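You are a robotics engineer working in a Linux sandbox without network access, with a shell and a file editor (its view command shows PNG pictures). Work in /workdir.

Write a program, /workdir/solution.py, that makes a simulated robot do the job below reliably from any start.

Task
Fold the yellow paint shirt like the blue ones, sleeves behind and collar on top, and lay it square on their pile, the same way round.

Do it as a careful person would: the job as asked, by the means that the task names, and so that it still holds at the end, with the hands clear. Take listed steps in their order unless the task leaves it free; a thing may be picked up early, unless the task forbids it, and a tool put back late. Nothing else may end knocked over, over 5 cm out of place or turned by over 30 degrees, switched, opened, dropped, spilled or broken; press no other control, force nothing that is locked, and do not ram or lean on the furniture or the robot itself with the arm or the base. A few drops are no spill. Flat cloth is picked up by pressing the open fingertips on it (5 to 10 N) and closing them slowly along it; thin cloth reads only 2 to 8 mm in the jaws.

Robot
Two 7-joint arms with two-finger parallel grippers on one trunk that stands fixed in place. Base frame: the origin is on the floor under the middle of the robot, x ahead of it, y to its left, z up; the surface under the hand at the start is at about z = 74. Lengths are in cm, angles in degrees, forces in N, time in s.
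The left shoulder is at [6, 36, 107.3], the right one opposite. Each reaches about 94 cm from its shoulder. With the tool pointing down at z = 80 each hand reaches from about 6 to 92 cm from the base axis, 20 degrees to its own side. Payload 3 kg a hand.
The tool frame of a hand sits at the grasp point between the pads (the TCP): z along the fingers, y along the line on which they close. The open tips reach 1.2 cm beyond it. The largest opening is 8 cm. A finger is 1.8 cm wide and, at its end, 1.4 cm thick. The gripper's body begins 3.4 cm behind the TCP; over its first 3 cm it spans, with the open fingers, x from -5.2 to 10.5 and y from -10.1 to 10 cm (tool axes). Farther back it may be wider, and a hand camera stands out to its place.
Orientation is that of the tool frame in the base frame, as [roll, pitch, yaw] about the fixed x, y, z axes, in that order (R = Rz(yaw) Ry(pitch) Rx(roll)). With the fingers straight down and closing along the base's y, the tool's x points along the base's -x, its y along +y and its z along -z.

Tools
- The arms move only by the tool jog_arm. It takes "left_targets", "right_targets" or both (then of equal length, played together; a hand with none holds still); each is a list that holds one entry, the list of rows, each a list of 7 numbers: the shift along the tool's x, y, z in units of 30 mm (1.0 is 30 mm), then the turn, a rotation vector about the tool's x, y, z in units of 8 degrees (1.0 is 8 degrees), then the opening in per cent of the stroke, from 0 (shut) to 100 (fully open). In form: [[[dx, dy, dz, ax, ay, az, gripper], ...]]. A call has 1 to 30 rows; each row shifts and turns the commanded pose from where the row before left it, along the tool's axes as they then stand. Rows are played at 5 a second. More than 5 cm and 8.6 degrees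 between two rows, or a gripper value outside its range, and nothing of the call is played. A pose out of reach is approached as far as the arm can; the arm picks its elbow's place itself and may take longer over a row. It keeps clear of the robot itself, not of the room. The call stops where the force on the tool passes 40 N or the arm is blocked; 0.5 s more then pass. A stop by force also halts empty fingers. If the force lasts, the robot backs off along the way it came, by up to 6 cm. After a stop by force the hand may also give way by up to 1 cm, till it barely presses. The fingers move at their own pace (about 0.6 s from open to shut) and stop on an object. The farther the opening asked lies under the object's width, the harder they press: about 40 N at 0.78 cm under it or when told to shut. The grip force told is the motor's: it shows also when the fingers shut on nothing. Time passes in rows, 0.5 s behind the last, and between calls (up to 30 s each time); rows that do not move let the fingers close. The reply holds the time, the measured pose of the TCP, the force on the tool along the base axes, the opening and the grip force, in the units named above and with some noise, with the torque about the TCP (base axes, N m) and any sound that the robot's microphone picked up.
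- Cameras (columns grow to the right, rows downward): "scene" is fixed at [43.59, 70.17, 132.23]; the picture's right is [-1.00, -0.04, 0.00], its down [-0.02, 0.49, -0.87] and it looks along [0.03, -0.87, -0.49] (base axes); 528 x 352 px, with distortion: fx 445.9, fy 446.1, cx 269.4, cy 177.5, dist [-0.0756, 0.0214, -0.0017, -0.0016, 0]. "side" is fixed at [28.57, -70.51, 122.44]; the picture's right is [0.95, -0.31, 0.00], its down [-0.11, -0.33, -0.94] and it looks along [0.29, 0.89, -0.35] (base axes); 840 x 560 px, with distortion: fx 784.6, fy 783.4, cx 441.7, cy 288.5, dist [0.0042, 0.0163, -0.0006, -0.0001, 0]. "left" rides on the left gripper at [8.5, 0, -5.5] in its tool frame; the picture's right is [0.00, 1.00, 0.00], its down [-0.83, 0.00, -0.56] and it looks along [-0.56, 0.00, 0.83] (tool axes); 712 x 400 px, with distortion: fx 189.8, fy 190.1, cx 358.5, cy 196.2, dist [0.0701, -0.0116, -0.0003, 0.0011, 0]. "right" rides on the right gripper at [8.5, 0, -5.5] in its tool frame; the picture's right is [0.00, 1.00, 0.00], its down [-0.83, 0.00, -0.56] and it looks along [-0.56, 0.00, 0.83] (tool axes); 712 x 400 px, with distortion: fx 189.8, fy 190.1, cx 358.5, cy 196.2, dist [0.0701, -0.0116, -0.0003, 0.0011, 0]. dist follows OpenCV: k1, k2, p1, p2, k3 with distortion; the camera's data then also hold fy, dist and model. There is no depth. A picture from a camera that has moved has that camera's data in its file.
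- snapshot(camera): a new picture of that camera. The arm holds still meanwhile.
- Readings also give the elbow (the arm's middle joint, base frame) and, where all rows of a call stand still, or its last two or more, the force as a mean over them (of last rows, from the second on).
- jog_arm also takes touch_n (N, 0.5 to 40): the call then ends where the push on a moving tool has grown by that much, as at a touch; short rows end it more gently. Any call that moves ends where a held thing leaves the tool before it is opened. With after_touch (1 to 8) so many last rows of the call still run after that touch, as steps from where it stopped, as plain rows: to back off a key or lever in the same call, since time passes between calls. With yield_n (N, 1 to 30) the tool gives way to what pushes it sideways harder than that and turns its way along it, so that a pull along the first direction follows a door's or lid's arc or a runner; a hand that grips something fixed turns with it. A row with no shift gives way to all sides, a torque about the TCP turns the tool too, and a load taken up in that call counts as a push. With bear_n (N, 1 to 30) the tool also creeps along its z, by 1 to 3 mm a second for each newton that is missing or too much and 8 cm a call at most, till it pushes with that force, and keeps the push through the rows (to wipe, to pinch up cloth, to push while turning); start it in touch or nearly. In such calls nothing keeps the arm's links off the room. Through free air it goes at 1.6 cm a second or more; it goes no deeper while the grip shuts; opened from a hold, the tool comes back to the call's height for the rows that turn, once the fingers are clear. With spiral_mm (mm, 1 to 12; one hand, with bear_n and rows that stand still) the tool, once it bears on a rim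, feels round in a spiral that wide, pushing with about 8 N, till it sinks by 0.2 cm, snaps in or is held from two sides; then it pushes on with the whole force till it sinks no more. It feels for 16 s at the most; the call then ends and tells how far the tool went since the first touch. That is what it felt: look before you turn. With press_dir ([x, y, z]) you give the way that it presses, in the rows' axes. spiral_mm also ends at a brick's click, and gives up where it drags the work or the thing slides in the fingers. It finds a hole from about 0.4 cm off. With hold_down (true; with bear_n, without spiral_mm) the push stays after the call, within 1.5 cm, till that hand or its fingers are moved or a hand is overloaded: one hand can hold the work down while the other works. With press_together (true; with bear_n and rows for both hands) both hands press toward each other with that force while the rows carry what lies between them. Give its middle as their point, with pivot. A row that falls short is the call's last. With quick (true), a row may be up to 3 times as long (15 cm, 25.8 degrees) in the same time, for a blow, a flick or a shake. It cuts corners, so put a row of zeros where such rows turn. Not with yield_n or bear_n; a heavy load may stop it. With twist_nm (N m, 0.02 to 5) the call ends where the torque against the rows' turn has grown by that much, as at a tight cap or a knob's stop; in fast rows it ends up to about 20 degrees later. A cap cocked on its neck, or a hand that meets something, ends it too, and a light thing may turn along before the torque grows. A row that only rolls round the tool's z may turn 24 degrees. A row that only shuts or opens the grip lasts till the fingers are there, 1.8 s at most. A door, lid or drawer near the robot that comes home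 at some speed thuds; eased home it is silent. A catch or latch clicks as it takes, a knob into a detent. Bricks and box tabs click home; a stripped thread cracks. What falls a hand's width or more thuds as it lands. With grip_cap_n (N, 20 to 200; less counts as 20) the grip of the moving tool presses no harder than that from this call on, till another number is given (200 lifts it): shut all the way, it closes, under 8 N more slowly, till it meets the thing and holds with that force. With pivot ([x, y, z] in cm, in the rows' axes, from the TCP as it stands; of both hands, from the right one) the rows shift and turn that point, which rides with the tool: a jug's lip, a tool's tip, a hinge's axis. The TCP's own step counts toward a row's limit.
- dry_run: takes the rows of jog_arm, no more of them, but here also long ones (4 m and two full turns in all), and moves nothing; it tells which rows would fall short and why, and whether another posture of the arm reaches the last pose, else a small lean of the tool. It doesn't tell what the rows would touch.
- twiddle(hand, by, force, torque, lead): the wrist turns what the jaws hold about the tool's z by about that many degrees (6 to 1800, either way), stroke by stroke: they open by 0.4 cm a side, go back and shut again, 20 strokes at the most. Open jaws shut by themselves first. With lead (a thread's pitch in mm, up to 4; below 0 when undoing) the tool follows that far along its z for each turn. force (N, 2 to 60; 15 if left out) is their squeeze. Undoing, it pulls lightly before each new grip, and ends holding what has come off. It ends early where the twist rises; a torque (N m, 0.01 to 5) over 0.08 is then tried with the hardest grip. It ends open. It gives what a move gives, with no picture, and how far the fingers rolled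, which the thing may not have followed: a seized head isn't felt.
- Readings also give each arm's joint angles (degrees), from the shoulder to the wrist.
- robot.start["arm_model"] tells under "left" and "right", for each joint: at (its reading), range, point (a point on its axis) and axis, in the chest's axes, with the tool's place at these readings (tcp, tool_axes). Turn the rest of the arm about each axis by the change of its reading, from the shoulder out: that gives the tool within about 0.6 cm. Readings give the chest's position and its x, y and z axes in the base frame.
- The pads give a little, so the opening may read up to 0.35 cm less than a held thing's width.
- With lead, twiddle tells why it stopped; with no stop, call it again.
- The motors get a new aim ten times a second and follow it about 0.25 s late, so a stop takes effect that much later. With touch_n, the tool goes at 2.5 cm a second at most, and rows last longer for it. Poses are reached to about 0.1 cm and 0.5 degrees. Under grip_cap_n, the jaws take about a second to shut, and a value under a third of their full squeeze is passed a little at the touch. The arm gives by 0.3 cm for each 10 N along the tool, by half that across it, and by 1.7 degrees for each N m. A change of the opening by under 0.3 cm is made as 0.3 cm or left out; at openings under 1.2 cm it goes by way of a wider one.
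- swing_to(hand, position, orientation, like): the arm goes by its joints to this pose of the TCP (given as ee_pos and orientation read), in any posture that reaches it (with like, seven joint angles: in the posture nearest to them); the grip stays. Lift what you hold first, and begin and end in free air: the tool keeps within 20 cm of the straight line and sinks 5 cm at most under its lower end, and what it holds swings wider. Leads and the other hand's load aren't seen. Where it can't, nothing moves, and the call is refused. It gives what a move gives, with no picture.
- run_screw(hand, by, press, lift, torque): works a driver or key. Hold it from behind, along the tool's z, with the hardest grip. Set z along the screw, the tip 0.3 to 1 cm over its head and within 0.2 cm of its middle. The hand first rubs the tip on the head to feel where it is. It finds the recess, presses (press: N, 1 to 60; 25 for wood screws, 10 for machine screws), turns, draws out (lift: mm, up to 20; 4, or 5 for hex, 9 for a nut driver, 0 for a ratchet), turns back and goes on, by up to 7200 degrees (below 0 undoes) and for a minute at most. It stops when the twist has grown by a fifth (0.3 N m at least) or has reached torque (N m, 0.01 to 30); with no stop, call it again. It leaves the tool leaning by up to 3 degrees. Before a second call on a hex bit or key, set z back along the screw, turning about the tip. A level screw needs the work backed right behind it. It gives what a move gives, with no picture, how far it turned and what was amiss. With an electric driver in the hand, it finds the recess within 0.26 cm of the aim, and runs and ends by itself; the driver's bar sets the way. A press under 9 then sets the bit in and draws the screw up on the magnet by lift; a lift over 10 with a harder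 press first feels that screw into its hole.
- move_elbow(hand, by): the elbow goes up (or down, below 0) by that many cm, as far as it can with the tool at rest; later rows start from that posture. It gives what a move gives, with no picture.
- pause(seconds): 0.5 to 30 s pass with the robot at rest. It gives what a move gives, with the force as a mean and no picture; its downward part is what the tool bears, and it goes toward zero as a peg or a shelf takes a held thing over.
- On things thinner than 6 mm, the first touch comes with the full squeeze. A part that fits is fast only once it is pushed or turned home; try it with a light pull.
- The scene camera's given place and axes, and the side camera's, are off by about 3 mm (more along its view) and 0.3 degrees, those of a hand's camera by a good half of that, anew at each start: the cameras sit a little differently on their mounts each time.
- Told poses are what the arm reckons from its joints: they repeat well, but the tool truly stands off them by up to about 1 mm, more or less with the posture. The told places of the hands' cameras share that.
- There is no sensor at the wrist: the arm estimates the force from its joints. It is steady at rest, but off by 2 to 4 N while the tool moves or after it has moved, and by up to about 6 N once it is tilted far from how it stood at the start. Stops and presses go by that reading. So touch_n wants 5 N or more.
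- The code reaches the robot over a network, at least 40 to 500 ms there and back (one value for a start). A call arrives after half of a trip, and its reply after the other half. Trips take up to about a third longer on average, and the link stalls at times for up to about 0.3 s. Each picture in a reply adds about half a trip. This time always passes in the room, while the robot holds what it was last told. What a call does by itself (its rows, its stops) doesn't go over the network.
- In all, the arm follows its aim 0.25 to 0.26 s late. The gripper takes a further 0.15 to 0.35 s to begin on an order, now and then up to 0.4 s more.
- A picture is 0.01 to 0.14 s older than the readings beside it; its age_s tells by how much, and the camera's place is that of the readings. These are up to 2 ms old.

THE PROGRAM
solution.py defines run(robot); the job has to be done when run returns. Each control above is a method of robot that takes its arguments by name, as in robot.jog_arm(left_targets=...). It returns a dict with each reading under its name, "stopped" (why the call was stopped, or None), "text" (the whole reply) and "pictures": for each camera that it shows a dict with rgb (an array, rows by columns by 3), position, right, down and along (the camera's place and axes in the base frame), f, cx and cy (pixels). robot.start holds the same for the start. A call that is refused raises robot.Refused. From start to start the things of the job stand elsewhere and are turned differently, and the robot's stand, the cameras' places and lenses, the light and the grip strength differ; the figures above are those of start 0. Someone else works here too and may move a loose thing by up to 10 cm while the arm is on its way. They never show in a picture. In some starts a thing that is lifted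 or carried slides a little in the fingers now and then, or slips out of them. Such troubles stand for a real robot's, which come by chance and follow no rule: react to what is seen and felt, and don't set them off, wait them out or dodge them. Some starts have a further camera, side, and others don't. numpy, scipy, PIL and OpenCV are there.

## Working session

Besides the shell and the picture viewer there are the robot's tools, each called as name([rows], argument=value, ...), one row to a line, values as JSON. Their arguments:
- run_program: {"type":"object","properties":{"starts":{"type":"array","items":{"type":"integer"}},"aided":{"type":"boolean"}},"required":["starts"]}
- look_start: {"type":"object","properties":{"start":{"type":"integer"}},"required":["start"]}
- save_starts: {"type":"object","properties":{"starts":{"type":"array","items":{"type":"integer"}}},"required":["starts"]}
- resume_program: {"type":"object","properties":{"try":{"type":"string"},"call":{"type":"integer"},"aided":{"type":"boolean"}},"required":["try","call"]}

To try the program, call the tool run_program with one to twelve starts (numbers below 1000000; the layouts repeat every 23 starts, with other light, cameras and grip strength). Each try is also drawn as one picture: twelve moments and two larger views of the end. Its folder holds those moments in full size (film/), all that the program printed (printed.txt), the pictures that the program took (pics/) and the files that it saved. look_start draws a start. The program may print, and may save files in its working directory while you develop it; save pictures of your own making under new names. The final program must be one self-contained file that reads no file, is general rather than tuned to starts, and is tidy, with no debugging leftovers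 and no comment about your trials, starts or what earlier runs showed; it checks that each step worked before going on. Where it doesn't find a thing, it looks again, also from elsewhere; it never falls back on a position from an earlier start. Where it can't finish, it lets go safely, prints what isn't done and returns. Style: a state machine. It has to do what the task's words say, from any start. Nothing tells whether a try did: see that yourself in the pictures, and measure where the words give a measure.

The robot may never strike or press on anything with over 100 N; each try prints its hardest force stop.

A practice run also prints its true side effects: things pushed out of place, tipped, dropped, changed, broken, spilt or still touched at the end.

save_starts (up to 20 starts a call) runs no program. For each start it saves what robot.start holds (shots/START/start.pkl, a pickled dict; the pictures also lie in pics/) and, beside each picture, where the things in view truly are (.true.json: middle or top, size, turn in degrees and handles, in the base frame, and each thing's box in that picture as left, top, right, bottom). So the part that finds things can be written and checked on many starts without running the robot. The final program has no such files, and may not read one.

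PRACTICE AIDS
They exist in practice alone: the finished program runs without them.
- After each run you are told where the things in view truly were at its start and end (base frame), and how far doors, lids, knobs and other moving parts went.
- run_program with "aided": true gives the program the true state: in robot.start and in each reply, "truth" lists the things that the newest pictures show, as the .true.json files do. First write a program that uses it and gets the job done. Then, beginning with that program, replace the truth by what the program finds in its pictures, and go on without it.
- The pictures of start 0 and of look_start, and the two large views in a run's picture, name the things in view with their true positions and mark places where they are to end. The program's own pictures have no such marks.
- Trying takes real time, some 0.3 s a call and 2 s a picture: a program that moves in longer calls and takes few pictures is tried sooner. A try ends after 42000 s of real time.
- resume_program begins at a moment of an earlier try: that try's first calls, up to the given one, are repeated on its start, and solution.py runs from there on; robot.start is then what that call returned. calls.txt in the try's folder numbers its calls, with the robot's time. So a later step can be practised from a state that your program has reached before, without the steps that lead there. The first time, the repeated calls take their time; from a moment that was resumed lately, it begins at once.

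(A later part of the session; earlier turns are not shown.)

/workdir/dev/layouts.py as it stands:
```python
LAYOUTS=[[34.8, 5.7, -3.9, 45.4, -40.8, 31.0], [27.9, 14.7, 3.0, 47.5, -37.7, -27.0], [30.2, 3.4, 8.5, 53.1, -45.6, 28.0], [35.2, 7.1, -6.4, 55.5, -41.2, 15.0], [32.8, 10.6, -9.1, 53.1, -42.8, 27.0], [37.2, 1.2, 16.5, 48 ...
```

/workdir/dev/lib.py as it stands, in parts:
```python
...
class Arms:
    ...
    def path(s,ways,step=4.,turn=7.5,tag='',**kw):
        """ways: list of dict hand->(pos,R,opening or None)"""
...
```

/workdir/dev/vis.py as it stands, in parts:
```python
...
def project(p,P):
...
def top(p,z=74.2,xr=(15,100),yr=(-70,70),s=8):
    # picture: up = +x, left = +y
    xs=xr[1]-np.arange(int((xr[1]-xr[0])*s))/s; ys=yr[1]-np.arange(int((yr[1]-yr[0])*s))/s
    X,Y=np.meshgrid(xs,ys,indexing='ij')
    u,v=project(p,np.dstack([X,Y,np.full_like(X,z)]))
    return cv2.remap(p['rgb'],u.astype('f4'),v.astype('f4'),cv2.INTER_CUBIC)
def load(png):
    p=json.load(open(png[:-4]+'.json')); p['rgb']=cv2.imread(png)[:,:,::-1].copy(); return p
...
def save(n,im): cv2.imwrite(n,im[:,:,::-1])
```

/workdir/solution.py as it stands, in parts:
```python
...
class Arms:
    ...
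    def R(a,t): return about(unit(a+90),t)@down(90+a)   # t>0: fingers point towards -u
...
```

```bash
cd /workdir; ls shots/0 shots/0/pics; cat > dev/t5.py <<'E'
import json,glob,pickle,numpy as np
for i in range(23):
    s=pickle.load(open(f'shots/{i}/start.pkl','rb'))
    T={}
    for f in glob.glob(f'shots/{i}/pics/*.true.json'):
        d=json.load(open(f)); d=d if isinstance(d,list) else d.get('things',d)
        for t in d: T[(t['name'],round(t['centre'][2]))]=t
    y=[t for t in T.values() if 'yellow' in t['name']][0]; b=sorted([t for t in T.values() if 'blue' in t['name']],key=lambda t:-t['centre'][2])
    oc=np.array(y['own_corners'])
    print(i,s['left_ee_pos'],s['right_ee_pos'],s['left_orientation'][2],s['chest position'],'z',oc[:,2].mean().round(2),'w',np.linalg.norm(oc[0]-oc[1]).round(1),'L',np.linalg.norm(oc[:2].mean(0)-y['neck']).round(1),[(t['centre'],t['yaw']) for t in b],list(s['pictures']))
print(b[0]); print({k:v for k,v in s['pictures']['left'].items() if k!='rgb'})
E
python3 dev/t5.py
```

```text
shots/0:
pics
start.pkl

shots/0/pics:
000_left.json
000_left.png
000_left.true.json
000_right.json
000_right.png
000_right.true.json
000_scene.json
000_scene.png
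000_scene.true.json
000_side.json
000_side.png
000_side.true.json
0 [57.56, 30.42, 104.28] [62.8, -27.67, 99.16] -179.9 [0.01, -0.01, 107.29] z 74.25 w 33.4 L 43.4 [([45.4, -40.8, 77.1], -59.0), ([45.9, -40.3, 75.0], -61.0)] ['scene', 'right', 'left', 'side']
1 [41.91, 30.94, 99.64] [55.02, -16.7, 106.3] -179.7 [-0.0, -0.01, 107.31] z 74.25 w 33.3 L 43.5 [([47.5, -37.7, 77.1], -117.0), ([48.4, -37.3, 75.0], -119.0)] ['scene', 'right', 'left', 'side']
2 [50.58, 20.4, 105.75] [52.51, -20.78, 106.01] 179.9 [0.0, -0.0, 107.3] z 74.25 w 33.3 L 43.5 [([53.1, -45.6, 77.1], -62.0), ([53.7, -45.2, 75.0], -64.0)] ['scene', 'right', 'left', 'side']
3 [55.85, 19.28, 97.34] [50.34, -15.87, 99.91] -179.9 [-0.01, 0.0, 107.29] z 74.25 w 33.3 L 43.5 [([55.5, -41.2, 77.1], -75.0), ([56.5, -39.9, 75.0], -78.0)] ['scene', 'right', 'left', 'side']
4 [52.26, 31.07, 100.45] [61.74, -19.61, 107.68] -180.0 [0.0, 0.0, 107.31] z 74.25 w 33.3 L 43.4 [([53.1, -42.8, 77.1], -63.0), ([53.7, -42.3, 75.0], -66.0)] ['scene', 'right', 'left', 'side']
5 [48.73, 21.24, 102.88] [62.93, -25.22, 106.7] -180.0 [-0.0, 0.01, 107.31] z 74.25 w 33.4 L 43.4 [([48.1, -35.0, 77.1], -117.0), ([49.0, -34.6, 75.0], -119.0)] ['scene', 'right', 'left', 'side']
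6 [59.14, 23.97, 99.51] [61.87, -29.92, 105.67] -180.0 [-0.0, -0.02, 107.3] z 74.25 w 33.3 L 43.4 [([43.7, -43.1, 77.1], -94.0), ([44.6, -43.2, 75.0], -97.0)] ['scene', 'right', 'left', 'side']
7 [46.81, 28.42, 107.47] [54.7, -20.58, 107.33] 179.9 [-0.01, 0.01, 107.29] z 74.25 w 33.3 L 43.5 [([49.5, -37.3, 77.1], -65.0), ([50.2, -36.6, 75.0], -68.0)] ['scene', 'right', 'left', 'side']
8 [52.62, 19.85, 104.96] [58.87, -24.97, 107.55] -179.9 [0.0, -0.01, 107.3] z 74.25 w 33.3 L 43.5 [([52.9, -41.6, 77.1], -93.0), ([53.9, -41.6, 75.0], -96.0)] ['scene', 'right', 'left', 'side']
9 [58.24, 38.58, 107.28] [66.63, -19.54, 104.21] -180.0 [-0.0, 0.02, 107.31] z 74.25 w 33.3 L 43.4 [([47.5, -37.7, 77.1], -90.0), ([48.5, -37.4, 75.0], -92.0)] ['scene', 'right', 'left', 'side']
10 [59.56, 21.96, 105.1] [58.97, -33.49, 100.58] -179.9 [0.02, -0.0, 107.31] z 74.25 w 33.2 L 43.5 [([43.3, -48.7, 77.1], -95.0), ([44.3, -48.9, 75.0], -98.0)] ['scene', 'right', 'left', 'side']
11 [51.13, 24.32, 105.93] [53.68, -19.44, 98.72] 180.0 [-0.01, 0.0, 107.29] z 74.25 w 33.4 L 43.5 [([50.0, -44.2, 77.1], -100.0), ([51.0, -44.4, 75.0], -103.0)] ['scene', 'right', 'left', 'side']
12 [47.96, 23.19, 105.95] [54.79, -28.64, 102.01] -179.9 [-0.0, -0.0, 107.31] z 74.25 w 33.3 L 43.4 [([45.1, -36.7, 77.1], -100.0), ([46.0, -37.0, 75.0], -103.0)] ['scene', 'right', 'left', 'side']
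13 [55.64, 28.63, 101.35] [62.93, -25.14, 98.1] -180.0 [-0.02, -0.01, 107.29] z 74.25 w 33.2 L 43.5 [([51.4, -38.4, 77.1], -89.0), ([52.5, -38.1, 75.0], -92.0)] ['scene', 'right', 'left', 'side']
14 [59.22, 20.01, 107.87] [60.7, -19.56, 108.17] -180.0 [-0.01, 0.01, 107.29] z 74.25 w 33.3 L 43.5 [([54.1, -46.3, 77.1], -107.0), ([55.1, -46.2, 75.0], -109.0)] ['scene', 'right', 'left', 'side']
15 [61.41, 19.72, 107.09] [46.6, -21.6, 98.04] -180.0 [0.02, -0.0, 107.31] z 74.25 w 33.3 L 43.5 [([60.7, -50.6, 77.1], -85.0), ([61.9, -49.9, 75.0], -87.0)] ['scene', 'right', 'left', 'side']
16 [57.17, 24.91, 98.61] [64.62, -20.99, 105.11] -180.0 [-0.01, -0.01, 107.3] z 74.25 w 33.3 L 43.4 [([53.8, -41.3, 77.1], -64.0), ([54.5, -40.7, 75.0], -67.0)] ['scene', 'right', 'left', 'side']
17 [56.22, 31.81, 100.05] [48.21, -5.41, 101.46] -180.0 [0.01, 0.0, 107.29] z 74.2 w 33.3 L 43.5 [([53.7, -36.7, 77.1], -113.0), ([54.6, -36.3, 75.0], -116.0)] ['scene', 'right', 'left', 'side']
18 [45.52, 23.71, 97.64] [54.85, -17.11, 97.53] -179.9 [-0.01, 0.01, 107.29] z 74.25 w 33.3 L 43.5 [([47.0, -44.4, 77.1], -77.0), ([48.1, -43.2, 75.0], -80.0)] ['scene', 'right', 'left', 'side']
19 [54.17, 33.35, 104.14] [51.05, -15.81, 103.04] -179.9 [0.02, 0.0, 107.28] z 74.25 w 33.3 L 43.4 [([52.8, -39.5, 77.1], -108.0), ([53.7, -39.3, 75.0], -110.0)] ['scene', 'right', 'left', 'side']
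20 [51.71, 23.36, 107.29] [53.73, -22.18, 100.59] 180.0 [0.0, -0.01, 107.31] z 74.25 w 33.3 L 43.4 [([42.6, -40.3, 77.1], -75.0), ([43.6, -39.1, 75.0], -78.0)] ['scene', 'right', 'left', 'side']
21 [51.07, 21.17, 108.06] [52.41, -23.86, 102.34] 180.0 [0.02, 0.02, 107.31] z 74.25 w 33.3 L 43.5 [([42.6, -40.2, 77.1], -87.0), ([43.7, -39.6, 75.0], -89.0)] ['scene', 'right', 'left', 'side']
22 [53.52, 31.71, 106.05] [61.33, -24.49, 107.92] -180.0 [0.0, -0.02, 107.31] z 74.25 w 33.3 L 43.4 [([51.5, -39.3, 77.1], -110.0), ([52.4, -38.9, 75.0], -113.0)] ['scene', 'right', 'left', 'side']
{'name': 'folded blue paint shirt', 'centre': [51.5, -39.3, 77.1], 'size': [18.9, 22.9, 2.1], 'yaw': -110.0, 'tilt': 0, 'foot_top_z': [76.1, 78.2], 'box': [-22, 132, 2, 172]}
{'position': array([ 44.93,  31.81, 111.43]), 'right': array([ 1.e-04,  1.e+00, -7.e-04]), 'down': array([8.270e-01, 2.000e-04, 5.622e-01]), 'along': array([ 5.622e-01, -7.000e-04, -8.270e-01]), 'f': 189.8, 'cx': 358.5, 'cy': 196.2, 'fy': 190.1, 'dist': array([ 0.0701, -0.0116, -0.0003,  0.0011,  0.    ]), 'model': 'radial', 'age_s': 0.126}
```

```bash
cd /workdir; python3 - <<'E'
import cv2,numpy as np
ims=[]
for i in range(0,23):
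    im=cv2.imread(f'shots/{i}/pics/000_left.png'); im=cv2.resize(im,(356,200),interpolation=cv2.INTER_AREA); cv2.putText(im,str(i),(4,14),0,.5,(255,255,255)); ims.append(im)
ims+= [cv2.resize(cv2.imread(f'shots/{i}/pics/000_right.png'),(356,200),interpolation=cv2.INTER_AREA) for i in (0,3,5,8,11,14,20)]
cv2.imwrite('dev/m1.png',np.vstack([np.hstack(ims[i:i+5]) for i in range(0,30,5)]))
E
```

```text
(no output)
```

View /workdir/dev/m1.png

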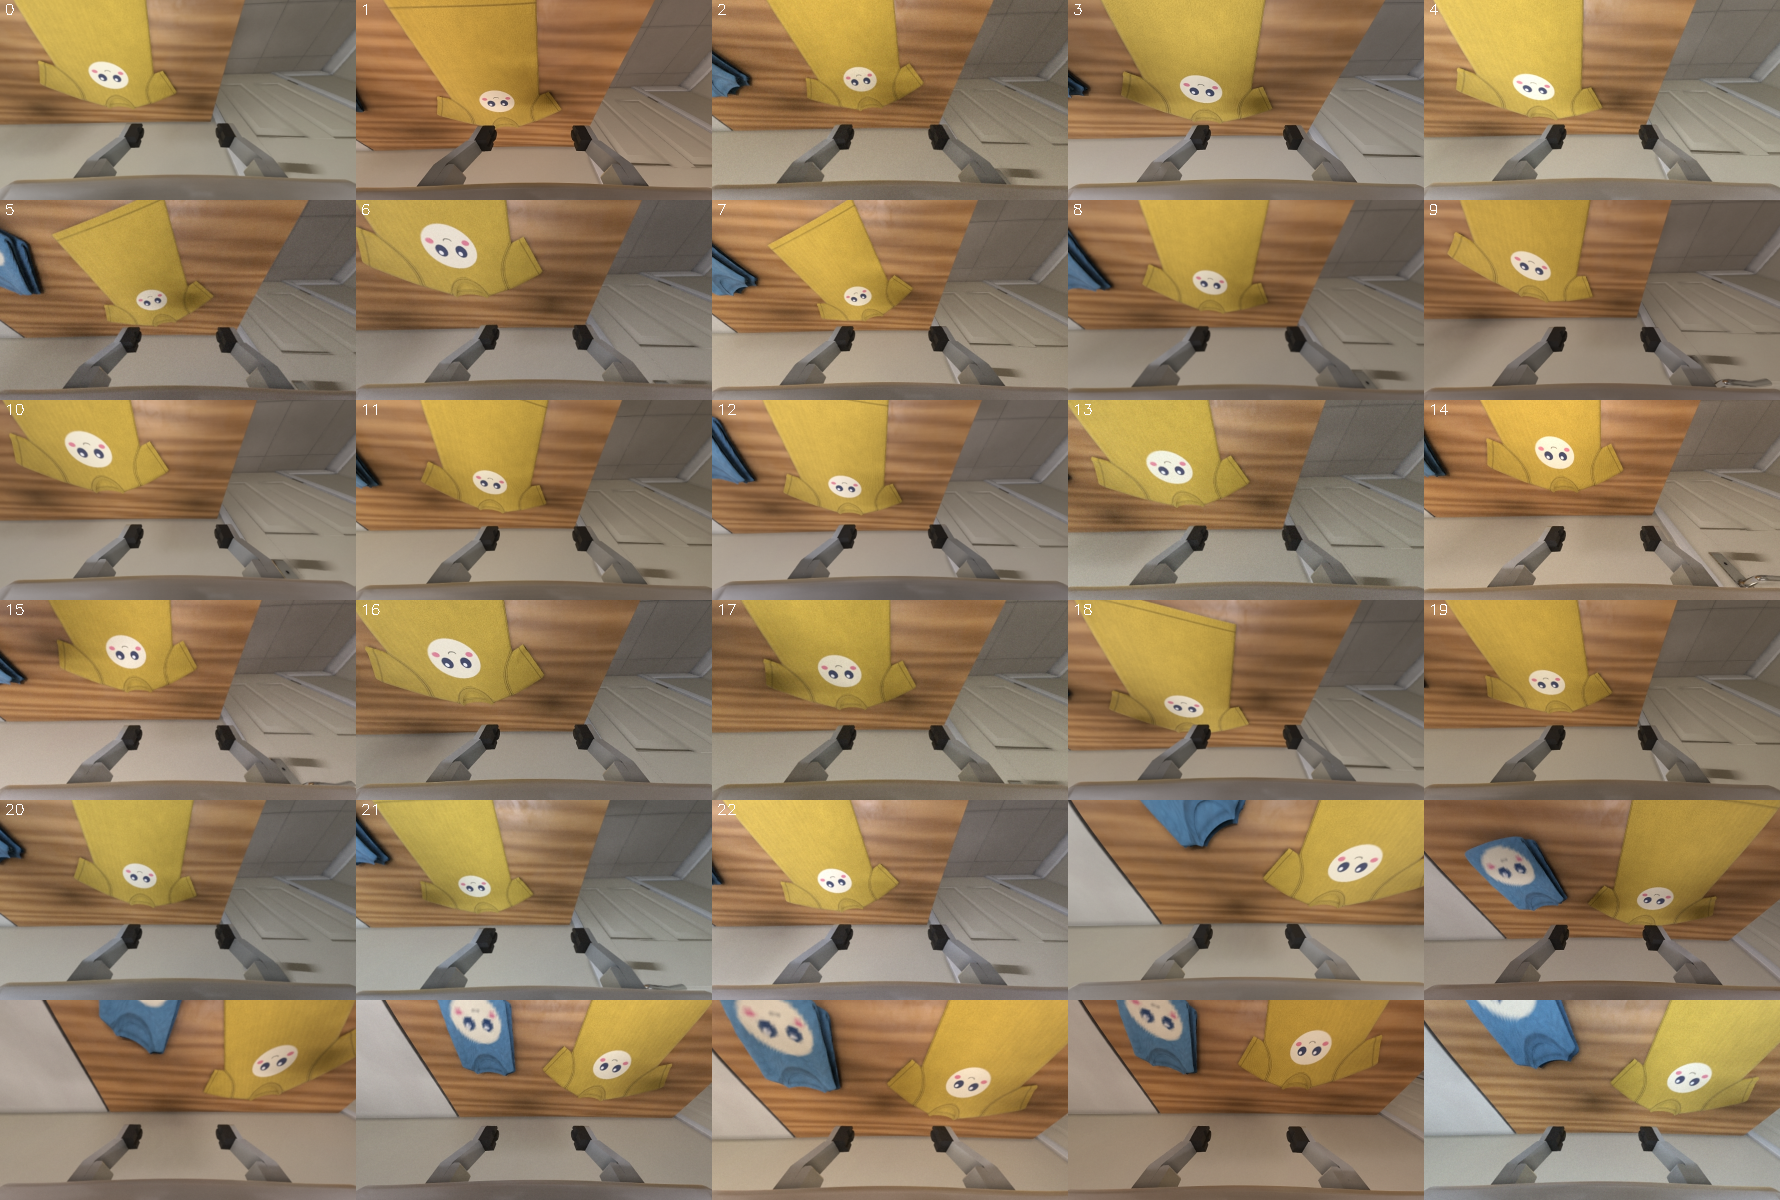

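```bash
cd /workdir; cat > dev/t6.py <<'E'
import sys; sys.path.insert(0,'dev')
from vis import *; exec(open('dev/layouts.py').read())
half=[(0,16.6),(26,16.6),(24.7,20.3),(33.6,25.7),(40.6,14),(44.6,5.5),(43.4,0)]
poly=np.array(half+[(u,-v) for u,v in half[-2::-1]])
for i in range(23):
  s=pickle.load(open(f'shots/{i}/start.pkl','rb'))
  for cam in ('left','right'):
    p=s['pictures'][cam]; xr=(28,86); yr=(-25,40); S=4
    im=top(p,74.3,xr,yr,S); hx,hy,a=LAYOUTS[i][:3]; c,sn=np.cos(np.radians(a)),np.sin(np.radians(a))
    W=poly@np.array([[c,sn],[-sn,c]])+[hx,hy]
    m=np.zeros(im.shape[:2],'u1'); cv2.fillPoly(m,[np.round(np.c_[(yr[1]-W[:,1])*S,(xr[1]-W[:,0])*S]).astype('i4')],1)
    k=np.ones((9,9),'u1'); hsv=cv2.cvtColor(cv2.GaussianBlur(im,(0,0),1).astype('f4')/255,cv2.COLOR_RGB2HSV)
    ok=(hsv[...,1]>.3)&(hsv[...,2]>.15)&(hsv[...,0]<90)
    Y=(cv2.erode(m,k)>0)&ok; Wd=(cv2.dilate(m,k)==0)&ok
    q=lambda x,f=1:np.round(np.percentile(x,[1,50,99])*f).astype(int).tolist()
    print(i,cam,'Y h',q(hsv[...,0][Y]),'s',q(hsv[...,1][Y],100),' W h',q(hsv[...,0][Wd]),'s',q(hsv[...,1][Wd],100))
E
python3 dev/t6.py
```

```text
0 left Y h [44, 45, 46] s [45, 60, 64]  W h [28, 30, 32] s [38, 52, 57]
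0 right Y h [42, 44, 45] s [42, 59, 64]  W h [27, 29, 30] s [36, 53, 58]
1 left Y h [36, 40, 40] s [41, 67, 73]  W h [25, 27, 28] s [49, 59, 64]
1 right Y h [42, 45, 47] s [44, 62, 65]  W h [27, 30, 32] s [35, 52, 58]
2 left Y h [40, 43, 44] s [43, 66, 70]  W h [27, 29, 31] s [45, 56, 62]
2 right Y h [40, 43, 44] s [42, 65, 67]  W h [26, 29, 30] s [41, 56, 61]
3 left Y h [41, 44, 45] s [47, 61, 70]  W h [26, 28, 31] s [41, 51, 56]
3 right Y h [38, 42, 43] s [47, 64, 73]  W h [24, 27, 29] s [39, 55, 60]
4 left Y h [44, 45, 46] s [47, 59, 64]  W h [27, 30, 32] s [37, 51, 56]
4 right Y h [45, 47, 48] s [43, 61, 64]  W h [29, 31, 33] s [33, 52, 58]
5 left Y h [41, 44, 45] s [45, 62, 69]  W h [25, 28, 31] s [35, 52, 58]
5 right Y h [38, 41, 42] s [39, 65, 68]  W h [24, 27, 29] s [40, 57, 61]
6 left Y h [43, 44, 45] s [43, 60, 64]  W h [25, 28, 30] s [37, 52, 57]
6 right Y h [44, 46, 47] s [41, 57, 61]  W h [26, 29, 31] s [34, 49, 53]
7 left Y h [41, 43, 44] s [44, 64, 69]  W h [26, 29, 31] s [35, 55, 61]
7 right Y h [46, 49, 50] s [46, 59, 61]  W h [29, 32, 34] s [32, 49, 54]
8 left Y h [41, 43, 44] s [44, 64, 70]  W h [26, 28, 30] s [46, 55, 60]
8 right Y h [40, 43, 44] s [44, 63, 65]  W h [25, 28, 30] s [37, 54, 59]
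9 left Y h [40, 42, 43] s [44, 65, 67]  W h [25, 28, 29] s [45, 56, 61]
9 right Y h [45, 47, 48] s [41, 60, 63]  W h [28, 31, 33] s [36, 51, 56]
10 left Y h [42, 44, 45] s [41, 62, 64]  W h [27, 29, 30] s [36, 53, 58]
10 right Y h [42, 44, 44] s [40, 63, 67]  W h [28, 29, 31] s [53, 56, 60]
11 left Y h [41, 43, 44] s [44, 65, 69]  W h [27, 28, 30] s [46, 56, 61]
11 right Y h [38, 41, 42] s [38, 64, 70]  W h [25, 28, 31] s [37, 58, 63]
12 left Y h [41, 43, 44] s [47, 62, 66]  W h [25, 28, 30] s [38, 52, 58]
12 right Y h [44, 46, 47] s [43, 58, 62]  W h [27, 30, 32] s [33, 50, 55]
13 left Y h [45, 46, 47] s [44, 60, 64]  W h [28, 30, 32] s [37, 52, 57]
13 right Y h [42, 44, 44] s [40, 62, 66]  W h [27, 29, 31] s [41, 56, 60]
14 left Y h [40, 42, 42] s [42, 66, 69]  W h [26, 28, 29] s [47, 58, 63]
14 right Y h [35, 40, 40] s [35, 69, 72]  W h [25, 26, 28] s [47, 62, 67]
15 left Y h [41, 43, 43] s [43, 64, 66]  W h [25, 27, 30] s [42, 54, 59]
15 right Y h [43, 45, 46] s [44, 60, 65]  W h [26, 29, 32] s [35, 52, 57]
16 left Y h [43, 45, 46] s [45, 59, 64]  W h [26, 29, 31] s [36, 52, 56]
16 right Y h [43, 45, 46] s [40, 62, 65]  W h [28, 30, 31] s [39, 54, 57]
17 left Y h [42, 45, 46] s [45, 63, 67]  W h [28, 30, 32] s [43, 53, 58]
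17 right Y h [48, 52, 53] s [46, 56, 63]  W h [31, 34, 36] s [32, 45, 51]
18 left Y h [40, 44, 44] s [40, 61, 65]  W h [25, 28, 30] s [36, 53, 58]
18 right Y h [42, 44, 45] s [45, 62, 69]  W h [26, 29, 31] s [38, 53, 58]
19 left Y h [40, 42, 43] s [43, 65, 69]  W h [26, 28, 30] s [45, 57, 62]
19 right Y h [40, 43, 44] s [43, 64, 68]  W h [26, 28, 30] s [39, 56, 61]
20 left Y h [44, 46, 47] s [46, 59, 64]  W h [28, 30, 32] s [40, 49, 55]
20 right Y h [46, 48, 49] s [44, 55, 60]  W h [28, 31, 34] s [31, 47, 52]
21 left Y h [45, 48, 49] s [46, 57, 60]  W h [28, 30, 33] s [32, 47, 53]
21 right Y h [42, 44, 45] s [45, 62, 66]  W h [27, 29, 31] s [46, 53, 57]
22 left Y h [43, 45, 46] s [47, 58, 62]  W h [25, 28, 30] s [35, 49, 54]
22 right Y h [42, 45, 46] s [44, 59, 62]  W h [25, 28, 30] s [33, 50, 55]
```

```bash
cd /workdir; cat > dev/t7.py <<'E'
import sys,glob; sys.path.insert(0,'dev')
from vis import *; exec(open('dev/layouts.py').read())
def own(p,x,y,a,z,h=17,S=12):
    g=h-np.arange(2*h*S)/S; U,V=np.meshgrid(g,g,indexing='ij'); c,s=np.cos(np.radians(a)),np.sin(np.radians(a))
    u,v=project(p,np.dstack([x+U*c-V*s,y+U*s+V*c,np.full_like(U,z)]))
    im=cv2.remap(p['rgb'],u.astype('f4'),v.astype('f4'),cv2.INTER_CUBIC)
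    cv2.rectangle(im,(int((h-9.45)*S),int((h-11.45)*S)),(int((h+9.45)*S),int((h+11.45)*S)),(255,0,0),1)
    cv2.ellipse(im,(h*S,int((h+4.5)*S)),(int(6.8*S),int(5.3*S)),0,0,360,(255,0,0),1)
    cv2.putText(im,str(np.round(np.array(p['position'])-[x,y,z])),(4,14),0,.5,(255,255,255))
    return im
ims=[]
for i in (3,15,17,11,19):
    s=pickle.load(open(f'shots/{i}/start.pkl','rb')); ims.append(own(s['pictures']['right'],*LAYOUTS[i][3:],78.2))
for f in sorted(glob.glob('runs/003_start0/pics/*right.png'))[:1]+['runs/007_start0/pics/'+x for x in sorted(__import__('os').listdir('runs/007_start0/pics')) if x.endswith('left.png')][3:4]: ims.append(own(load(f),*LAYOUTS[0][3:],78.2))
s=pickle.load(open(f'shots/3/start.pkl','rb')); ims.append(own(s['pictures']['side'],*LAYOUTS[3][3:],78.2))
save('dev/m1.png',np.vstack([np.hstack(ims[:4]),np.hstack(ims[4:8])]))
E
python3 dev/t7.py
```

```text
(no output)
```

View /workdir/dev/m1.png

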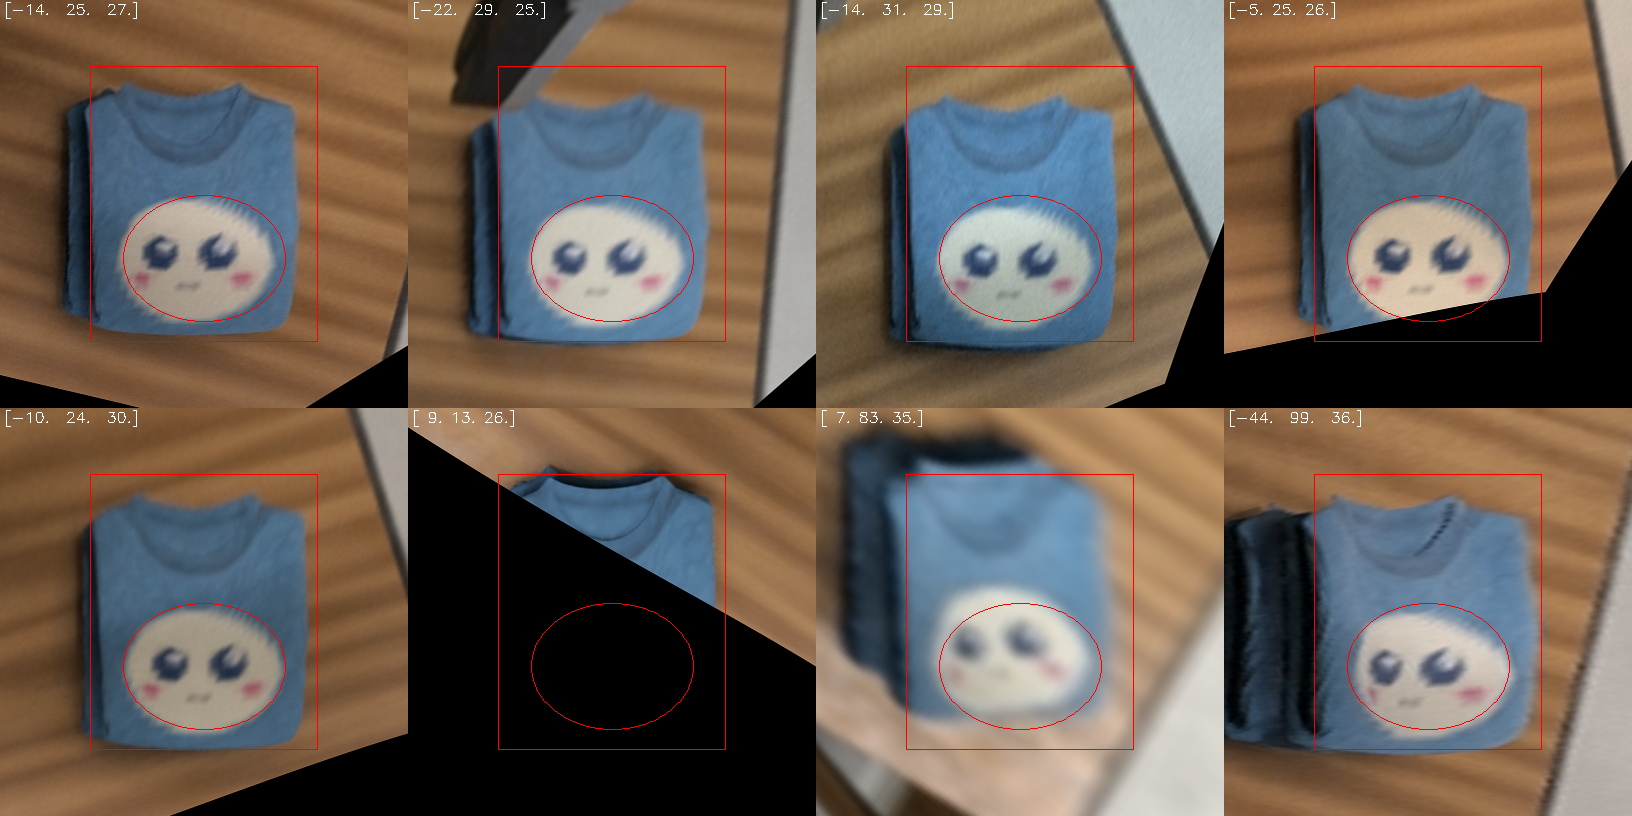

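```bash
mkdir -p /workdir/src; cd /workdir; cat > src/a_geometry.py <<'E'
"""Fold the yellow shirt like the blue ones and lay it on their pile.

Both hands pinch the left fold line, lay the shirt face down and roll it back,
which puts both sleeves behind.  They then pinch the strip across its middle,
so that it hangs folded in half, and lay it on the pile, collar first.
Lengths are in cm and angles in degrees.  In a shirt's own frame, u runs from
the hem (or the fold) to the collar and v to the left.
"""
from dataclasses import dataclass

import cv2
import numpy as np
from scipy.ndimage import map_coordinates
from scipy.spatial.transform import Rotation

HANDS = ("left", "right")
UP = np.array([0.0, 0.0, 1.0])
TABLE = 74.0


def mirrored(half):
    """A symmetric outline, anticlockwise, from its left half."""
    half = np.array(half, float)
    return np.vstack([half * [1, -1], half[-2::-1]])


def ellipse(u, along, across):
    t = np.linspace(0, 2 * np.pi, 24, endpoint=False)
    return np.c_[u + along * np.cos(t), across * np.sin(t)]


# The open shirt, from the middle of its hem.
SHIRT = mirrored([(0, 16.6), (26, 16.6), (24.7, 20.3), (33.6, 25.7),
                  (40.6, 14), (44.6, 5.5), (43.4, 0)])
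SHIRT_LENGTH = 44.6
PRINT_U = 28.4
# A folded shirt of the pile, from its middle.
FOLDED = mirrored([(-11.2, 7.8), (-9.5, 9.2), (8.6, 9.0), (11.1, 5.2), (10.2, 0)])
FOLDED_PRINT_U = -4.8
FOLDED_SIZE = (22.9, 18.9)
PILE_TOP = TABLE + 4.2


# ---------------------------------------------------------------- geometry

def unit(angle):
    return np.array([np.cos(np.radians(angle)), np.sin(np.radians(angle)), 0.0])


def about(axis, angle):
    return Rotation.from_rotvec(np.radians(angle) * np.asarray(axis)).as_matrix()


def down(yaw):
    """Fingers down; at yaw 0 they close along y and the camera is behind them."""
    return about(UP, yaw) @ np.diag([-1.0, 1.0, -1.0])


def wrap(angle):
    return (angle + 180) % 360 - 180


@dataclass
class Place:
    """A point on the table and a heading."""
    x: float
    y: float
    heading: float

    @property
    def u(self):
        return unit(self.heading)

    @property
    def v(self):
        return unit(self.heading + 90)

    def at(self, u, v, z=0.0):
        return np.array([self.x, self.y, z]) + u * self.u + v * self.v

    def moved(self, u, v, turn=0.0):
        return Place(*self.at(u, v)[:2], self.heading + turn)

    def local(self, points):
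        return (np.asarray(points)[..., :2] - [self.x, self.y]) @ np.c_[self.u[:2], self.v[:2]]

    def differs(self, other, shift, turn):
        return (np.hypot(self.x - other.x, self.y - other.y) > shift
                or abs(wrap(self.heading - other.heading)) > turn)

    def __str__(self):
        return f"({self.x:.1f}, {self.y:.1f}) at {self.heading:.1f} degrees"


E
cat > src/b_vision.py <<'E'
# ---------------------------------------------------------------- vision

CELL = 0.25
MAP_X = np.arange(10, 95, CELL)
MAP_Y = np.arange(-85, 65, CELL)
MAP_GRID = np.stack(np.meshgrid(MAP_X, MAP_Y, indexing="ij"), axis=-1)


def hsv_of(rgb):
    return cv2.split(cv2.cvtColor(rgb.astype(np.float32) / 255, cv2.COLOR_RGB2HSV))


def hue_split(picture):
    """The hue between wood and yellow cloth under this camera's colour cast."""
    hue, saturation, value = hsv_of(cv2.GaussianBlur(picture["rgb"], (0, 0), 1.5))
    warm = hue[(saturation > 0.35) & (value > 0.2) & (hue > 15) & (hue < 65)]
    if warm.size < 2000:
        return None
    split = np.mean(np.percentile(warm, [5, 95]))
    for _ in range(10):
        wood, cloth = warm[warm <= split], warm[warm > split]
        if min(wood.size, cloth.size) < 500:
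            return None
        wood, cloth = np.median(wood), np.median(cloth)
        split = (wood + cloth) / 2
    return split if cloth > 1.3 * wood else None


class TopView:
    """A picture redrawn from above on a level plane, sorted by colour."""

    def __init__(self, picture, split, z):
        self.eye, self.z = np.asarray(picture["position"], float), z
        ray = np.dstack([MAP_GRID, np.full(MAP_GRID.shape[:2], z)]) - self.eye
        depth = np.maximum(ray @ picture["along"], 1e-3)
        x, y = ray @ picture["right"] / depth, ray @ picture["down"] / depth
        x, y = np.clip(x, -3, 3), np.clip(y, -3, 3)
        k1, k2, p1, p2, k3 = picture.get("dist", np.zeros(5))
        r2 = x * x + y * y
        gain = 1 + r2 * (k1 + r2 * (k2 + r2 * k3))
        col = picture["cx"] + picture["f"] * (x * gain + 2 * p1 * x * y + p2 * (r2 + 2 * x * x))
        row = picture["cy"] + picture.get("fy", picture["f"]) * (
            y * gain + p1 * (r2 + 2 * y * y) + 2 * p2 * x * y)
        rows, cols = picture["rgb"].shape[:2]
        self.seen = (r2 < 3.5) & (col > 1) & (col < cols - 2) & (row > 1) & (row < rows - 2)
        self.rgb = cv2.remap(cv2.GaussianBlur(picture["rgb"], (0, 0), 0.7),
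                             np.where(self.seen, col, -9).astype(np.float32),
                             np.where(self.seen, row, -9).astype(np.float32), cv2.INTER_LINEAR)
        hue, saturation, value = hsv_of(self.rgb)
        lit = self.seen & (value > 0.1)
        self.yellow = lit & (saturation > 0.4) & (hue > split) & (hue < 75)
        self.wood = lit & (saturation > 0.3) & (hue > 12) & (hue <= split)
        self.blue = self.seen & (value > 0.05) & (saturation > 0.22) & (hue > 170) & (hue < 235)
        self.pale = self.seen & (saturation < 0.33) & (value > 0.35) & ~self.wood & ~self.blue


def largest(mask):
    """The largest patch of a mask, with its holes filled."""
    mask = cv2.morphologyEx(mask.astype(np.uint8), cv2.MORPH_OPEN, np.ones((3, 3), np.uint8))
    contours, _ = cv2.findContours(mask, cv2.RETR_EXTERNAL, cv2.CHAIN_APPROX_NONE)
    patch = np.zeros_like(mask)
    if contours:
        cv2.drawContours(patch, [max(contours, key=cv2.contourArea)], 0, 1, cv2.FILLED)
    return patch > 0


def area(mask):
    return np.count_nonzero(mask) * CELL ** 2


def placed(outline, poses):
    """An outline at many poses (x, y, heading): an array of poses by points by 2."""
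    turn = np.radians(poses[:, 2:3])
    c, s = np.cos(turn), np.sin(turn)
    return np.stack([poses[:, :1] + c * outline[:, 0] - s * outline[:, 1],
                     poses[:, 1:2] + s * outline[:, 0] + c * outline[:, 1]], axis=-1)


def densified(outline, spacing=1.0):
    ends = np.roll(outline, -1, axis=0)
    return np.vstack([np.linspace(a, b, int(np.ceil(np.linalg.norm(b - a) / spacing)), endpoint=False)
                      for a, b in zip(outline, ends)])


class Evidence:
    """A signed map that can be summed inside outlines, by Green's theorem."""

    def __init__(self, weights):
        weights = cv2.GaussianBlur(weights.astype(np.float32), (0, 0), 1.0)
        self.running = (np.cumsum(weights, axis=0) - weights / 2) * CELL

    def inside(self, outlines):
        step = np.roll(outlines, -1, axis=1) - outlines
        cells = (outlines + step / 2 - [MAP_X[0], MAP_Y[0]]) / CELL
        sums = map_coordinates(self.running, np.moveaxis(cells, -1, 0), order=1, mode="nearest")
        return (sums * step[..., 1]).sum(axis=1)


def best_place(score, guesses):
    """Climb from the best few guesses to the pose with the highest score."""
    moves = np.stack(np.meshgrid(*[(0, -1, 1)] * 3), axis=-1).reshape(-1, 3) * [1, 1, 2.5]
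    found = []
    for pose in guesses[np.argsort(-score(guesses))[:4]]:
        for size in (2, 1, 0.5, 0.25, 0.12, 0.06):
            for _ in range(12):
                scores = score(pose + size * moves)
                if scores.argmax() == 0:
                    break
                pose = pose + size * moves[scores.argmax()]
        found.append((scores.max(), *pose))
    _, x, y, heading = max(found)
    return Place(x, y, wrap(heading))


def guesses_round(mask, middle_u):
    """Poses of any heading that put a thing's middle near the middle of a mask."""
    x, y = MAP_GRID[mask].mean(axis=0)
    shifts = (-6, -3, 0, 3, 6)
    return np.array([[x + dx - middle_u * unit(a)[0], y + dy - middle_u * unit(a)[1], a]
                     for a in range(-180, 180, 10) for dx in shifts for dy in shifts])


def mask_of(outline, place):
    points = placed(outline, np.array([[place.x, place.y, place.heading]]))[0]
    cells = (points - [MAP_X[0], MAP_Y[0]]) / CELL
    mask = np.zeros(MAP_GRID.shape[:2], np.uint8)
    cv2.fillPoly(mask, [np.round(cells[:, ::-1] * 16).astype(np.int32)], 1, shift=4)
    return mask > 0


def find_shirt(views):
    """Where the open shirt lies, and how well it fills its outline (0 to 1)."""
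    votes = sum(v.yellow.astype(float) - v.wood - v.blue for v in views)
    cloth = largest(votes > 0)
    if area(cloth) < 300:
        return None, 0.0
    evidence, outline = Evidence(np.clip(votes, -1, 1)), densified(SHIRT)
    place = best_place(lambda poses: evidence.inside(placed(outline, poses)), guesses_round(cloth, 23))
    model = mask_of(SHIRT, place)
    wrong = area(model & (votes < 0)) + area(cloth & ~model)
    return place, area(cloth & model) / (area(cloth & model) + wrong)


def find_pile(views, near=None):
    """Where the pile's top shirt lies, and which share of it shows (0 to 1)."""
    blue = largest(np.any([v.blue for v in views], axis=0))
    if area(blue) < 60:
        return None, 0.0
    rim, emblem = densified(FOLDED, 0.7), ellipse(FOLDED_PRINT_U, 5.1, 6.6)
    cues = []
    for view in views:
        top = view.blue | (view.pale & filled_hull(blue))
        cues.append((view, Evidence(top.astype(float) - view.wood - 0.5 * (view.pale & ~top)),
                     Evidence((view.pale & top).astype(float) - view.blue)))

    def on_plane(view, points, z):
        return view.eye[:2] + (points - view.eye[:2]) * (view.eye[2] - view.z) / (view.eye[2] - z)

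    def score(poses):
        edge, total = placed(rim, poses), 0.0
        along = np.roll(edge, -1, axis=1) - np.roll(edge, 1, axis=1)
        for view, body, white in cues:
            facing = ((view.eye[:2] - edge) * along[..., ::-1] * [1, -1]).sum(axis=-1) > 0
            shape = np.where(facing[..., None], on_plane(view, edge, TABLE + 0.6),
                             on_plane(view, edge, PILE_TOP - 1.2))
            total += body.inside(shape)
            total += white.inside(on_plane(view, placed(emblem, poses), PILE_TOP - 0.4))
        return total

    guesses = guesses_round(blue, 0)
    if near is not None:
        guesses = guesses[np.abs(wrap(guesses[:, 2] - near.heading)) < 45]
    place = best_place(score, guesses)
    model = mask_of(FOLDED, place)
    shown = np.any([v.blue | v.pale for v in views], axis=0) & filled_hull(blue)
    return place, area(shown & model) / area(model)


def filled_hull(mask):
    hull = np.zeros(mask.shape, np.uint8)
    cv2.fillConvexPoly(hull, cv2.convexHull(cv2.findNonZero(mask.astype(np.uint8))), 1)
    return hull > 0


@dataclass
class Packet:
    """The shirt when partly or wholly folded: its frame is at its middle."""
    place: Place
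    length: float
    width: float
    fill: float
    print_at: np.ndarray
    print_area: float
    mask: np.ndarray

    def __str__(self):
        return (f"{self.length:.1f} by {self.width:.1f} cm at {self.place}, fill {self.fill:.2f}, "
                f"print {self.print_area:.0f} cm2 at {np.round(self.print_at, 1).tolist()}")


def find_packet(views, heading):
    """The folded cloth's outline, with its long axis near the given heading."""
    votes = sum(v.yellow.astype(float) - v.wood - v.blue for v in views)
    mask = largest(cv2.morphologyEx((votes > 0).astype(np.uint8), cv2.MORPH_CLOSE,
                                    np.ones((5, 5), np.uint8)))
    if area(mask) < 150:
        return None
    mask |= filled_hull(mask) & (votes == 0)
    points = MAP_GRID[mask]

    def bounds(angle):
        return np.percentile(Place(0, 0, angle).local(points[::3]), [0.7, 99.3], axis=0)

    heading = min(heading + np.arange(-30, 30.1, 3), key=lambda a: np.prod(np.ptp(bounds(a), axis=0)))
    heading = min(heading + np.arange(-3, 3.1, 0.5), key=lambda a: np.prod(np.ptp(bounds(a), axis=0)))
    low, high = bounds(heading)
    length, width = (high - low) / 0.986
    place = Place(0, 0, heading).moved(*(low + high) / 2)
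    white = largest(mask & (votes <= 0) & np.any([v.pale for v in views], axis=0))
    print_at = place.local(MAP_GRID[white]).mean(axis=0) if white.any() else np.zeros(2)
    return Packet(place, length, width, area(mask) / (length * width), print_at, area(white), mask)


E
cat > dev/t8.py <<'E'
import pickle,time
exec(open('src/a_geometry.py').read()+open('src/b_vision.py').read()); exec(open('dev/layouts.py').read())
for i in range(23):
    s=pickle.load(open(f'shots/{i}/start.pkl','rb')); P=s['pictures']; t=time.time()
    sp={c:hue_split(P[c]) for c in P}
    V=[TopView(P[c],sp[c] or 37,74.3) for c in HANDS]
    sh,q=find_shirt(V); t1=time.time()-t
    pl,k=find_pile([TopView(P['right'],sp['right'],77.5)])
    L=LAYOUTS[i]
    print(i,{c:None if v is None else round(float(v)) for c,v in sp.items()},np.round([sh.x-L[0],sh.y-L[1],sh.heading-L[2],q],2),'pile',None if pl is None else np.round([pl.x-L[3],pl.y-L[4],pl.heading-L[5],k],2),round(t1,2),round(time.time()-t,2))
E
python3 dev/t8.py
```

```text
0 {'scene': 35, 'right': 36, 'left': 38, 'side': 40} [-0.16 -0.03  0.3   0.98] pile [ 0.17  0.25 -1.35  0.24] 0.11 0.15
1 {'scene': 34, 'right': 37, 'left': 33, 'side': 36} [-0.23 -0.07 -0.18  0.98] pile [-0.34  0.01 -0.05  0.75] 0.07 0.12
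2 {'scene': 35, 'right': 36, 'left': 36, 'side': 36} [-0.18  0.03 -0.07  0.99] pile [ 0.24 -0.08 -0.5   0.91] 0.08 0.13
3 {'scene': 37, 'right': 35, 'left': 36, 'side': 35} [ 0.02  0.15 -0.    0.98] pile [ 0.06  0.1  -1.72  0.89] 0.08 0.12
4 {'scene': 39, 'right': 39, 'left': 38, 'side': 38} [-0.04  0.12 -0.28  0.99] pile [ 0.23 -0.09 -0.3   0.73] 0.08 0.12
5 {'scene': 35, 'right': 34, 'left': 36, 'side': 35} [-0.09 -0.03 -0.25  0.99] pile [-0.    0.26 -0.95  0.43] 0.07 0.12
6 {'scene': 36, 'right': 37, 'left': 36, 'side': 35} [-0.08  0.19  0.1   0.98] pile [ 0.    0.69 -2.07  0.28] 0.08 0.13
7 {'scene': 35, 'right': 40, 'left': 36, 'side': 35} [-0.02 -0.08 -0.05  0.99] pile [ 0.27  0.27 -0.03  0.87] 0.09 0.13
8 {'scene': 34, 'right': 36, 'left': 36, 'side': 36} [ 0.29  0.08 -0.3   0.99] pile [ 0.29 -0.02 -0.1   0.84] 0.08 0.13
9 {'scene': 35, 'right': 39, 'left': 35, 'side': 35} [0.07 0.14 0.02 0.98] pile [ 0.51  0.51 -1.9   0.23] 0.08 0.13
10 {'scene': 37, 'right': 36, 'left': 36, 'side': 36} [0.18 0.01 0.1  0.99] pile [-0.    0.03 -0.68  0.34] 0.07 0.12
11 {'scene': 37, 'right': 34, 'left': 36, 'side': 36} [0.17 0.22 0.05 0.99] pile [-0.15 -0.47 -0.32  0.83] 0.07 0.11
12 {'scene': 38, 'right': 38, 'left': 36, 'side': 37} [-0.21  0.23 -0.22  0.98] pile [-0.22 -0.01 -0.78  0.61] 0.07 0.11
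13 {'scene': 35, 'right': 36, 'left': 38, 'side': 35} [ 0.01 -0.19  0.07  0.98] pile [ 0.06  0.35 -0.38  0.5 ] 0.07 0.12
14 {'scene': 34, 'right': 33, 'left': 35, 'side': 36} [ 0.2   0.07 -0.1   0.99] pile [-0.01  0.02  0.3   0.77] 0.07 0.11
15 {'scene': 35, 'right': 37, 'left': 35, 'side': 34} [-0.13 -0.24  0.2   0.98] pile [ 0.07  0.06 -2.3   0.91] 0.07 0.12
16 {'scene': 37, 'right': 38, 'left': 37, 'side': 37} [-0.18 -0.04 -0.02  0.98] pile [0.38 0.19 0.1  0.61] 0.08 0.12
17 {'scene': 37, 'right': 43, 'left': 37, 'side': 38} [-0.3  -0.11  0.42  0.98] pile [-0.04  0.2   0.2   0.92] 0.08 0.12
18 {'scene': 37, 'right': 37, 'left': 36, 'side': 36} [-0.08  0.31 -0.1   0.98] pile [ 0.02 -0.02 -0.68  0.58] 0.08 0.12
19 {'scene': 36, 'right': 36, 'left': 35, 'side': 35} [-0.07 -0.34  0.1   0.99] pile [ 0.08 -0.25  0.03  0.92] 0.07 0.11
20 {'scene': 38, 'right': 40, 'left': 38, 'side': 41} [ 0.02  0.02 -0.33  0.99] pile [ 0.45 -0.03 -0.93  0.55] 0.08 0.12
21 {'scene': 39, 'right': 36, 'left': 39, 'side': 38} [ 0.   -0.15  0.13  0.99] pile [ 0.12  0.01 -0.62  0.6 ] 0.08 0.12
22 {'scene': 35, 'right': 36, 'left': 36, 'side': 34} [-0.08  0.14 -0.88  0.99] pile [ 0.23  0.18 -0.62  0.68] 0.07 0.11
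```

```bash
cd /workdir; cat > src/c_arms.py <<'E'
# ---------------------------------------------------------------- arms

class Trouble(Exception):
    """A step did not work."""


class Arms:
    """Both arms, moved through waypoints: dicts of hand -> (position, rotation[, opening])."""

    def __init__(self, robot):
        self.robot, self.reading = robot, robot.start
        self.opening = {h: 0.0 if self.gap(h) < 1.2 else min(100.0, self.gap(h) / 0.08) for h in HANDS}

    def gap(self, hand):
        return self.reading[hand + "_finger_gap"]

    def position(self, hand):
        return np.array(self.reading[hand + "_ee_pos"], float)

    def rotation(self, hand):
        return Rotation.from_euler("xyz", self.reading[hand + "_orientation"], degrees=True).as_matrix()

    def pose(self, hand):
        return self.position(hand), self.rotation(hand)

    def rows(self, hand, poses, limited=True):
        position, rotation = self.pose(hand)
        rows = []
        for goal, turned, opening in poses:
            shift = rotation.T @ (goal - position)
            turn = Rotation.from_matrix(rotation.T @ turned).as_rotvec(degrees=True)
            if limited:
                shift *= min(1, 4.9 / max(np.linalg.norm(shift), 1e-9))
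                turn *= min(1, 8.5 / max(np.linalg.norm(turn), 1e-9))
            rows.append([float(n) for n in (*shift / 3, *turn / 8, np.clip(opening, 0, 100))])
            position = position + rotation @ shift
            rotation = rotation @ Rotation.from_rotvec(turn, degrees=True).as_matrix()
        return [rows]

    def tracks(self, ways, step, turn):
        """The waypoints cut into rows of at most that step and turn."""
        now = {h: (*self.pose(h), self.opening[h]) for h in ways[0]}
        tracks = {h: [] for h in now}
        for way in ways:
            goal = {h: (*way[h], now[h][2])[:3] for h in now}
            spin = {h: Rotation.from_matrix(now[h][1].T @ goal[h][1]).as_rotvec() for h in now}
            count = int(np.ceil(max(max(np.linalg.norm(goal[h][0] - now[h][0]) / step,
                                        np.degrees(np.linalg.norm(spin[h])) / turn, 1) for h in now)))
            for h, (position, rotation, opening) in now.items():
                tracks[h] += [(position + t * (goal[h][0] - position),
                               rotation @ Rotation.from_rotvec(t * spin[h]).as_matrix(),
                               opening + t * (goal[h][2] - opening))
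                              for t in np.arange(1, count + 1) / count]
            now = goal
        return tracks

    def move(self, *ways, step=4.5, turn=8.0):
        tracks = self.tracks(ways, step, turn)
        count = len(next(iter(tracks.values())))
        for part in np.array_split(np.arange(count), -(-count // 30)):
            poses = {h: track[part[0]:part[-1] + 1] for h, track in tracks.items()}
            self.jog({h: self.rows(h, poses[h]) for h in poses})
            miss = max(np.linalg.norm(self.position(h) - poses[h][-1][0]) for h in poses)
            if self.reading["stopped"] or miss > 1.5:
                raise Trouble(f"a move ended {miss:.1f} cm short ({self.reading['stopped'] or 'no stop'})")

    def grip(self, hands, opening, rows=1, **options):
        self.jog({h: [[[0.0] * 6 + [float(o)] for o in np.linspace(self.opening[h], opening, rows + 1)[1:]]]
                  for h in hands}, **options)

    def jog(self, rows, **options):
        self.reading = self.robot.jog_arm(**{h + "_targets": r for h, r in rows.items()}, **options)
        for hand, played in rows.items():
            self.opening[hand] = played[0][-1][6]

    def reaches(self, *ways):
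        rows = {h + "_targets": self.rows(h, [(*way[h][:2], 50) for way in ways], limited=False)
                for h in ways[0]}
        return "fall short" not in self.robot.dry_run(**rows)["text"]


E
cat > dev/e7.py <<'E'
SHOULDER={'left':np.array([6,36,107.3]),'right':np.array([6,-36,107.3])}
def stretch(hand,p,R):
    z=R[:,2]; d=p-20.7*z-SHOULDER[hand]; al=d@z
    return np.hypot(al,np.sqrt(d@d-al*al)-8.8)
def cramp(p,R): return np.linalg.norm(p-20.7*R[:,2]-SHOULDER['right'])
def hold(pl,u,h,lean,w=7.,reach=70.5,r0=10,rr=0):
    pL,pR=pl.at(u,w,PILE_TOP+h),pl.at(u,-w,PILE_TOP+h)
    for roll in np.arange(r0,36,2.5):
        RL=about(pl.v,-lean)@about(pl.u,-roll)@down(pl.heading-90)
        if stretch('left',pL,RL)<=reach: break
    for lr in np.arange(lean,-1,-2.5):
        RR=about(pl.v,-lr)@about(pl.u,rr)@down(pl.heading+90)
        if cramp(pR,RR)>=30: break
    return {'left':(pL,RL),'right':(pR,RR)},(float(roll),round(float(stretch('left',pL,RL)),1),float(lr))
def dry(A,ways):
    rows={h+'_targets':A.rows(h,[(*w[h][:2],50) for w in ways],limited=False) for h in ways[0]}
    return A.robot.dry_run(**rows)['text'].replace('\n',' / ')[:700]
def pair(pl,z,w=7.): return {'left':(pl.at(0,w,z),down(pl.heading-90)),'right':(pl.at(0,-w,z),down(pl.heading+90))}
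def run(robot):
    A=Arms(robot)
    A.move(pair(Place(51,5,0),101,15),pair(Place(51,18,3),101))
    print(A.reading['text'])
    for i,(*_,px,py,a) in enumerate(LAYOUTS):
        pl=Place(px,py,a)
        H=[hold(pl,*w) for w in ((2,24,40),(11,23,55),(9.5,20,55),(0,11,45),(-7,4.5,38),(-10.2,2.8,35),(-14,4.5,25),(-12,18,20))]
        t=time.time(); print(i,(px,py,a),[h[1] for h in H],'\n    ',dry(A,[h[0] for h in H]),round(time.time()-t,1),flush=True)
E
(cat src/a_geometry.py src/b_vision.py src/c_arms.py dev/layouts.py; echo "import time"; cat dev/e7.py) > solution.py
```

```text
(no output)
```

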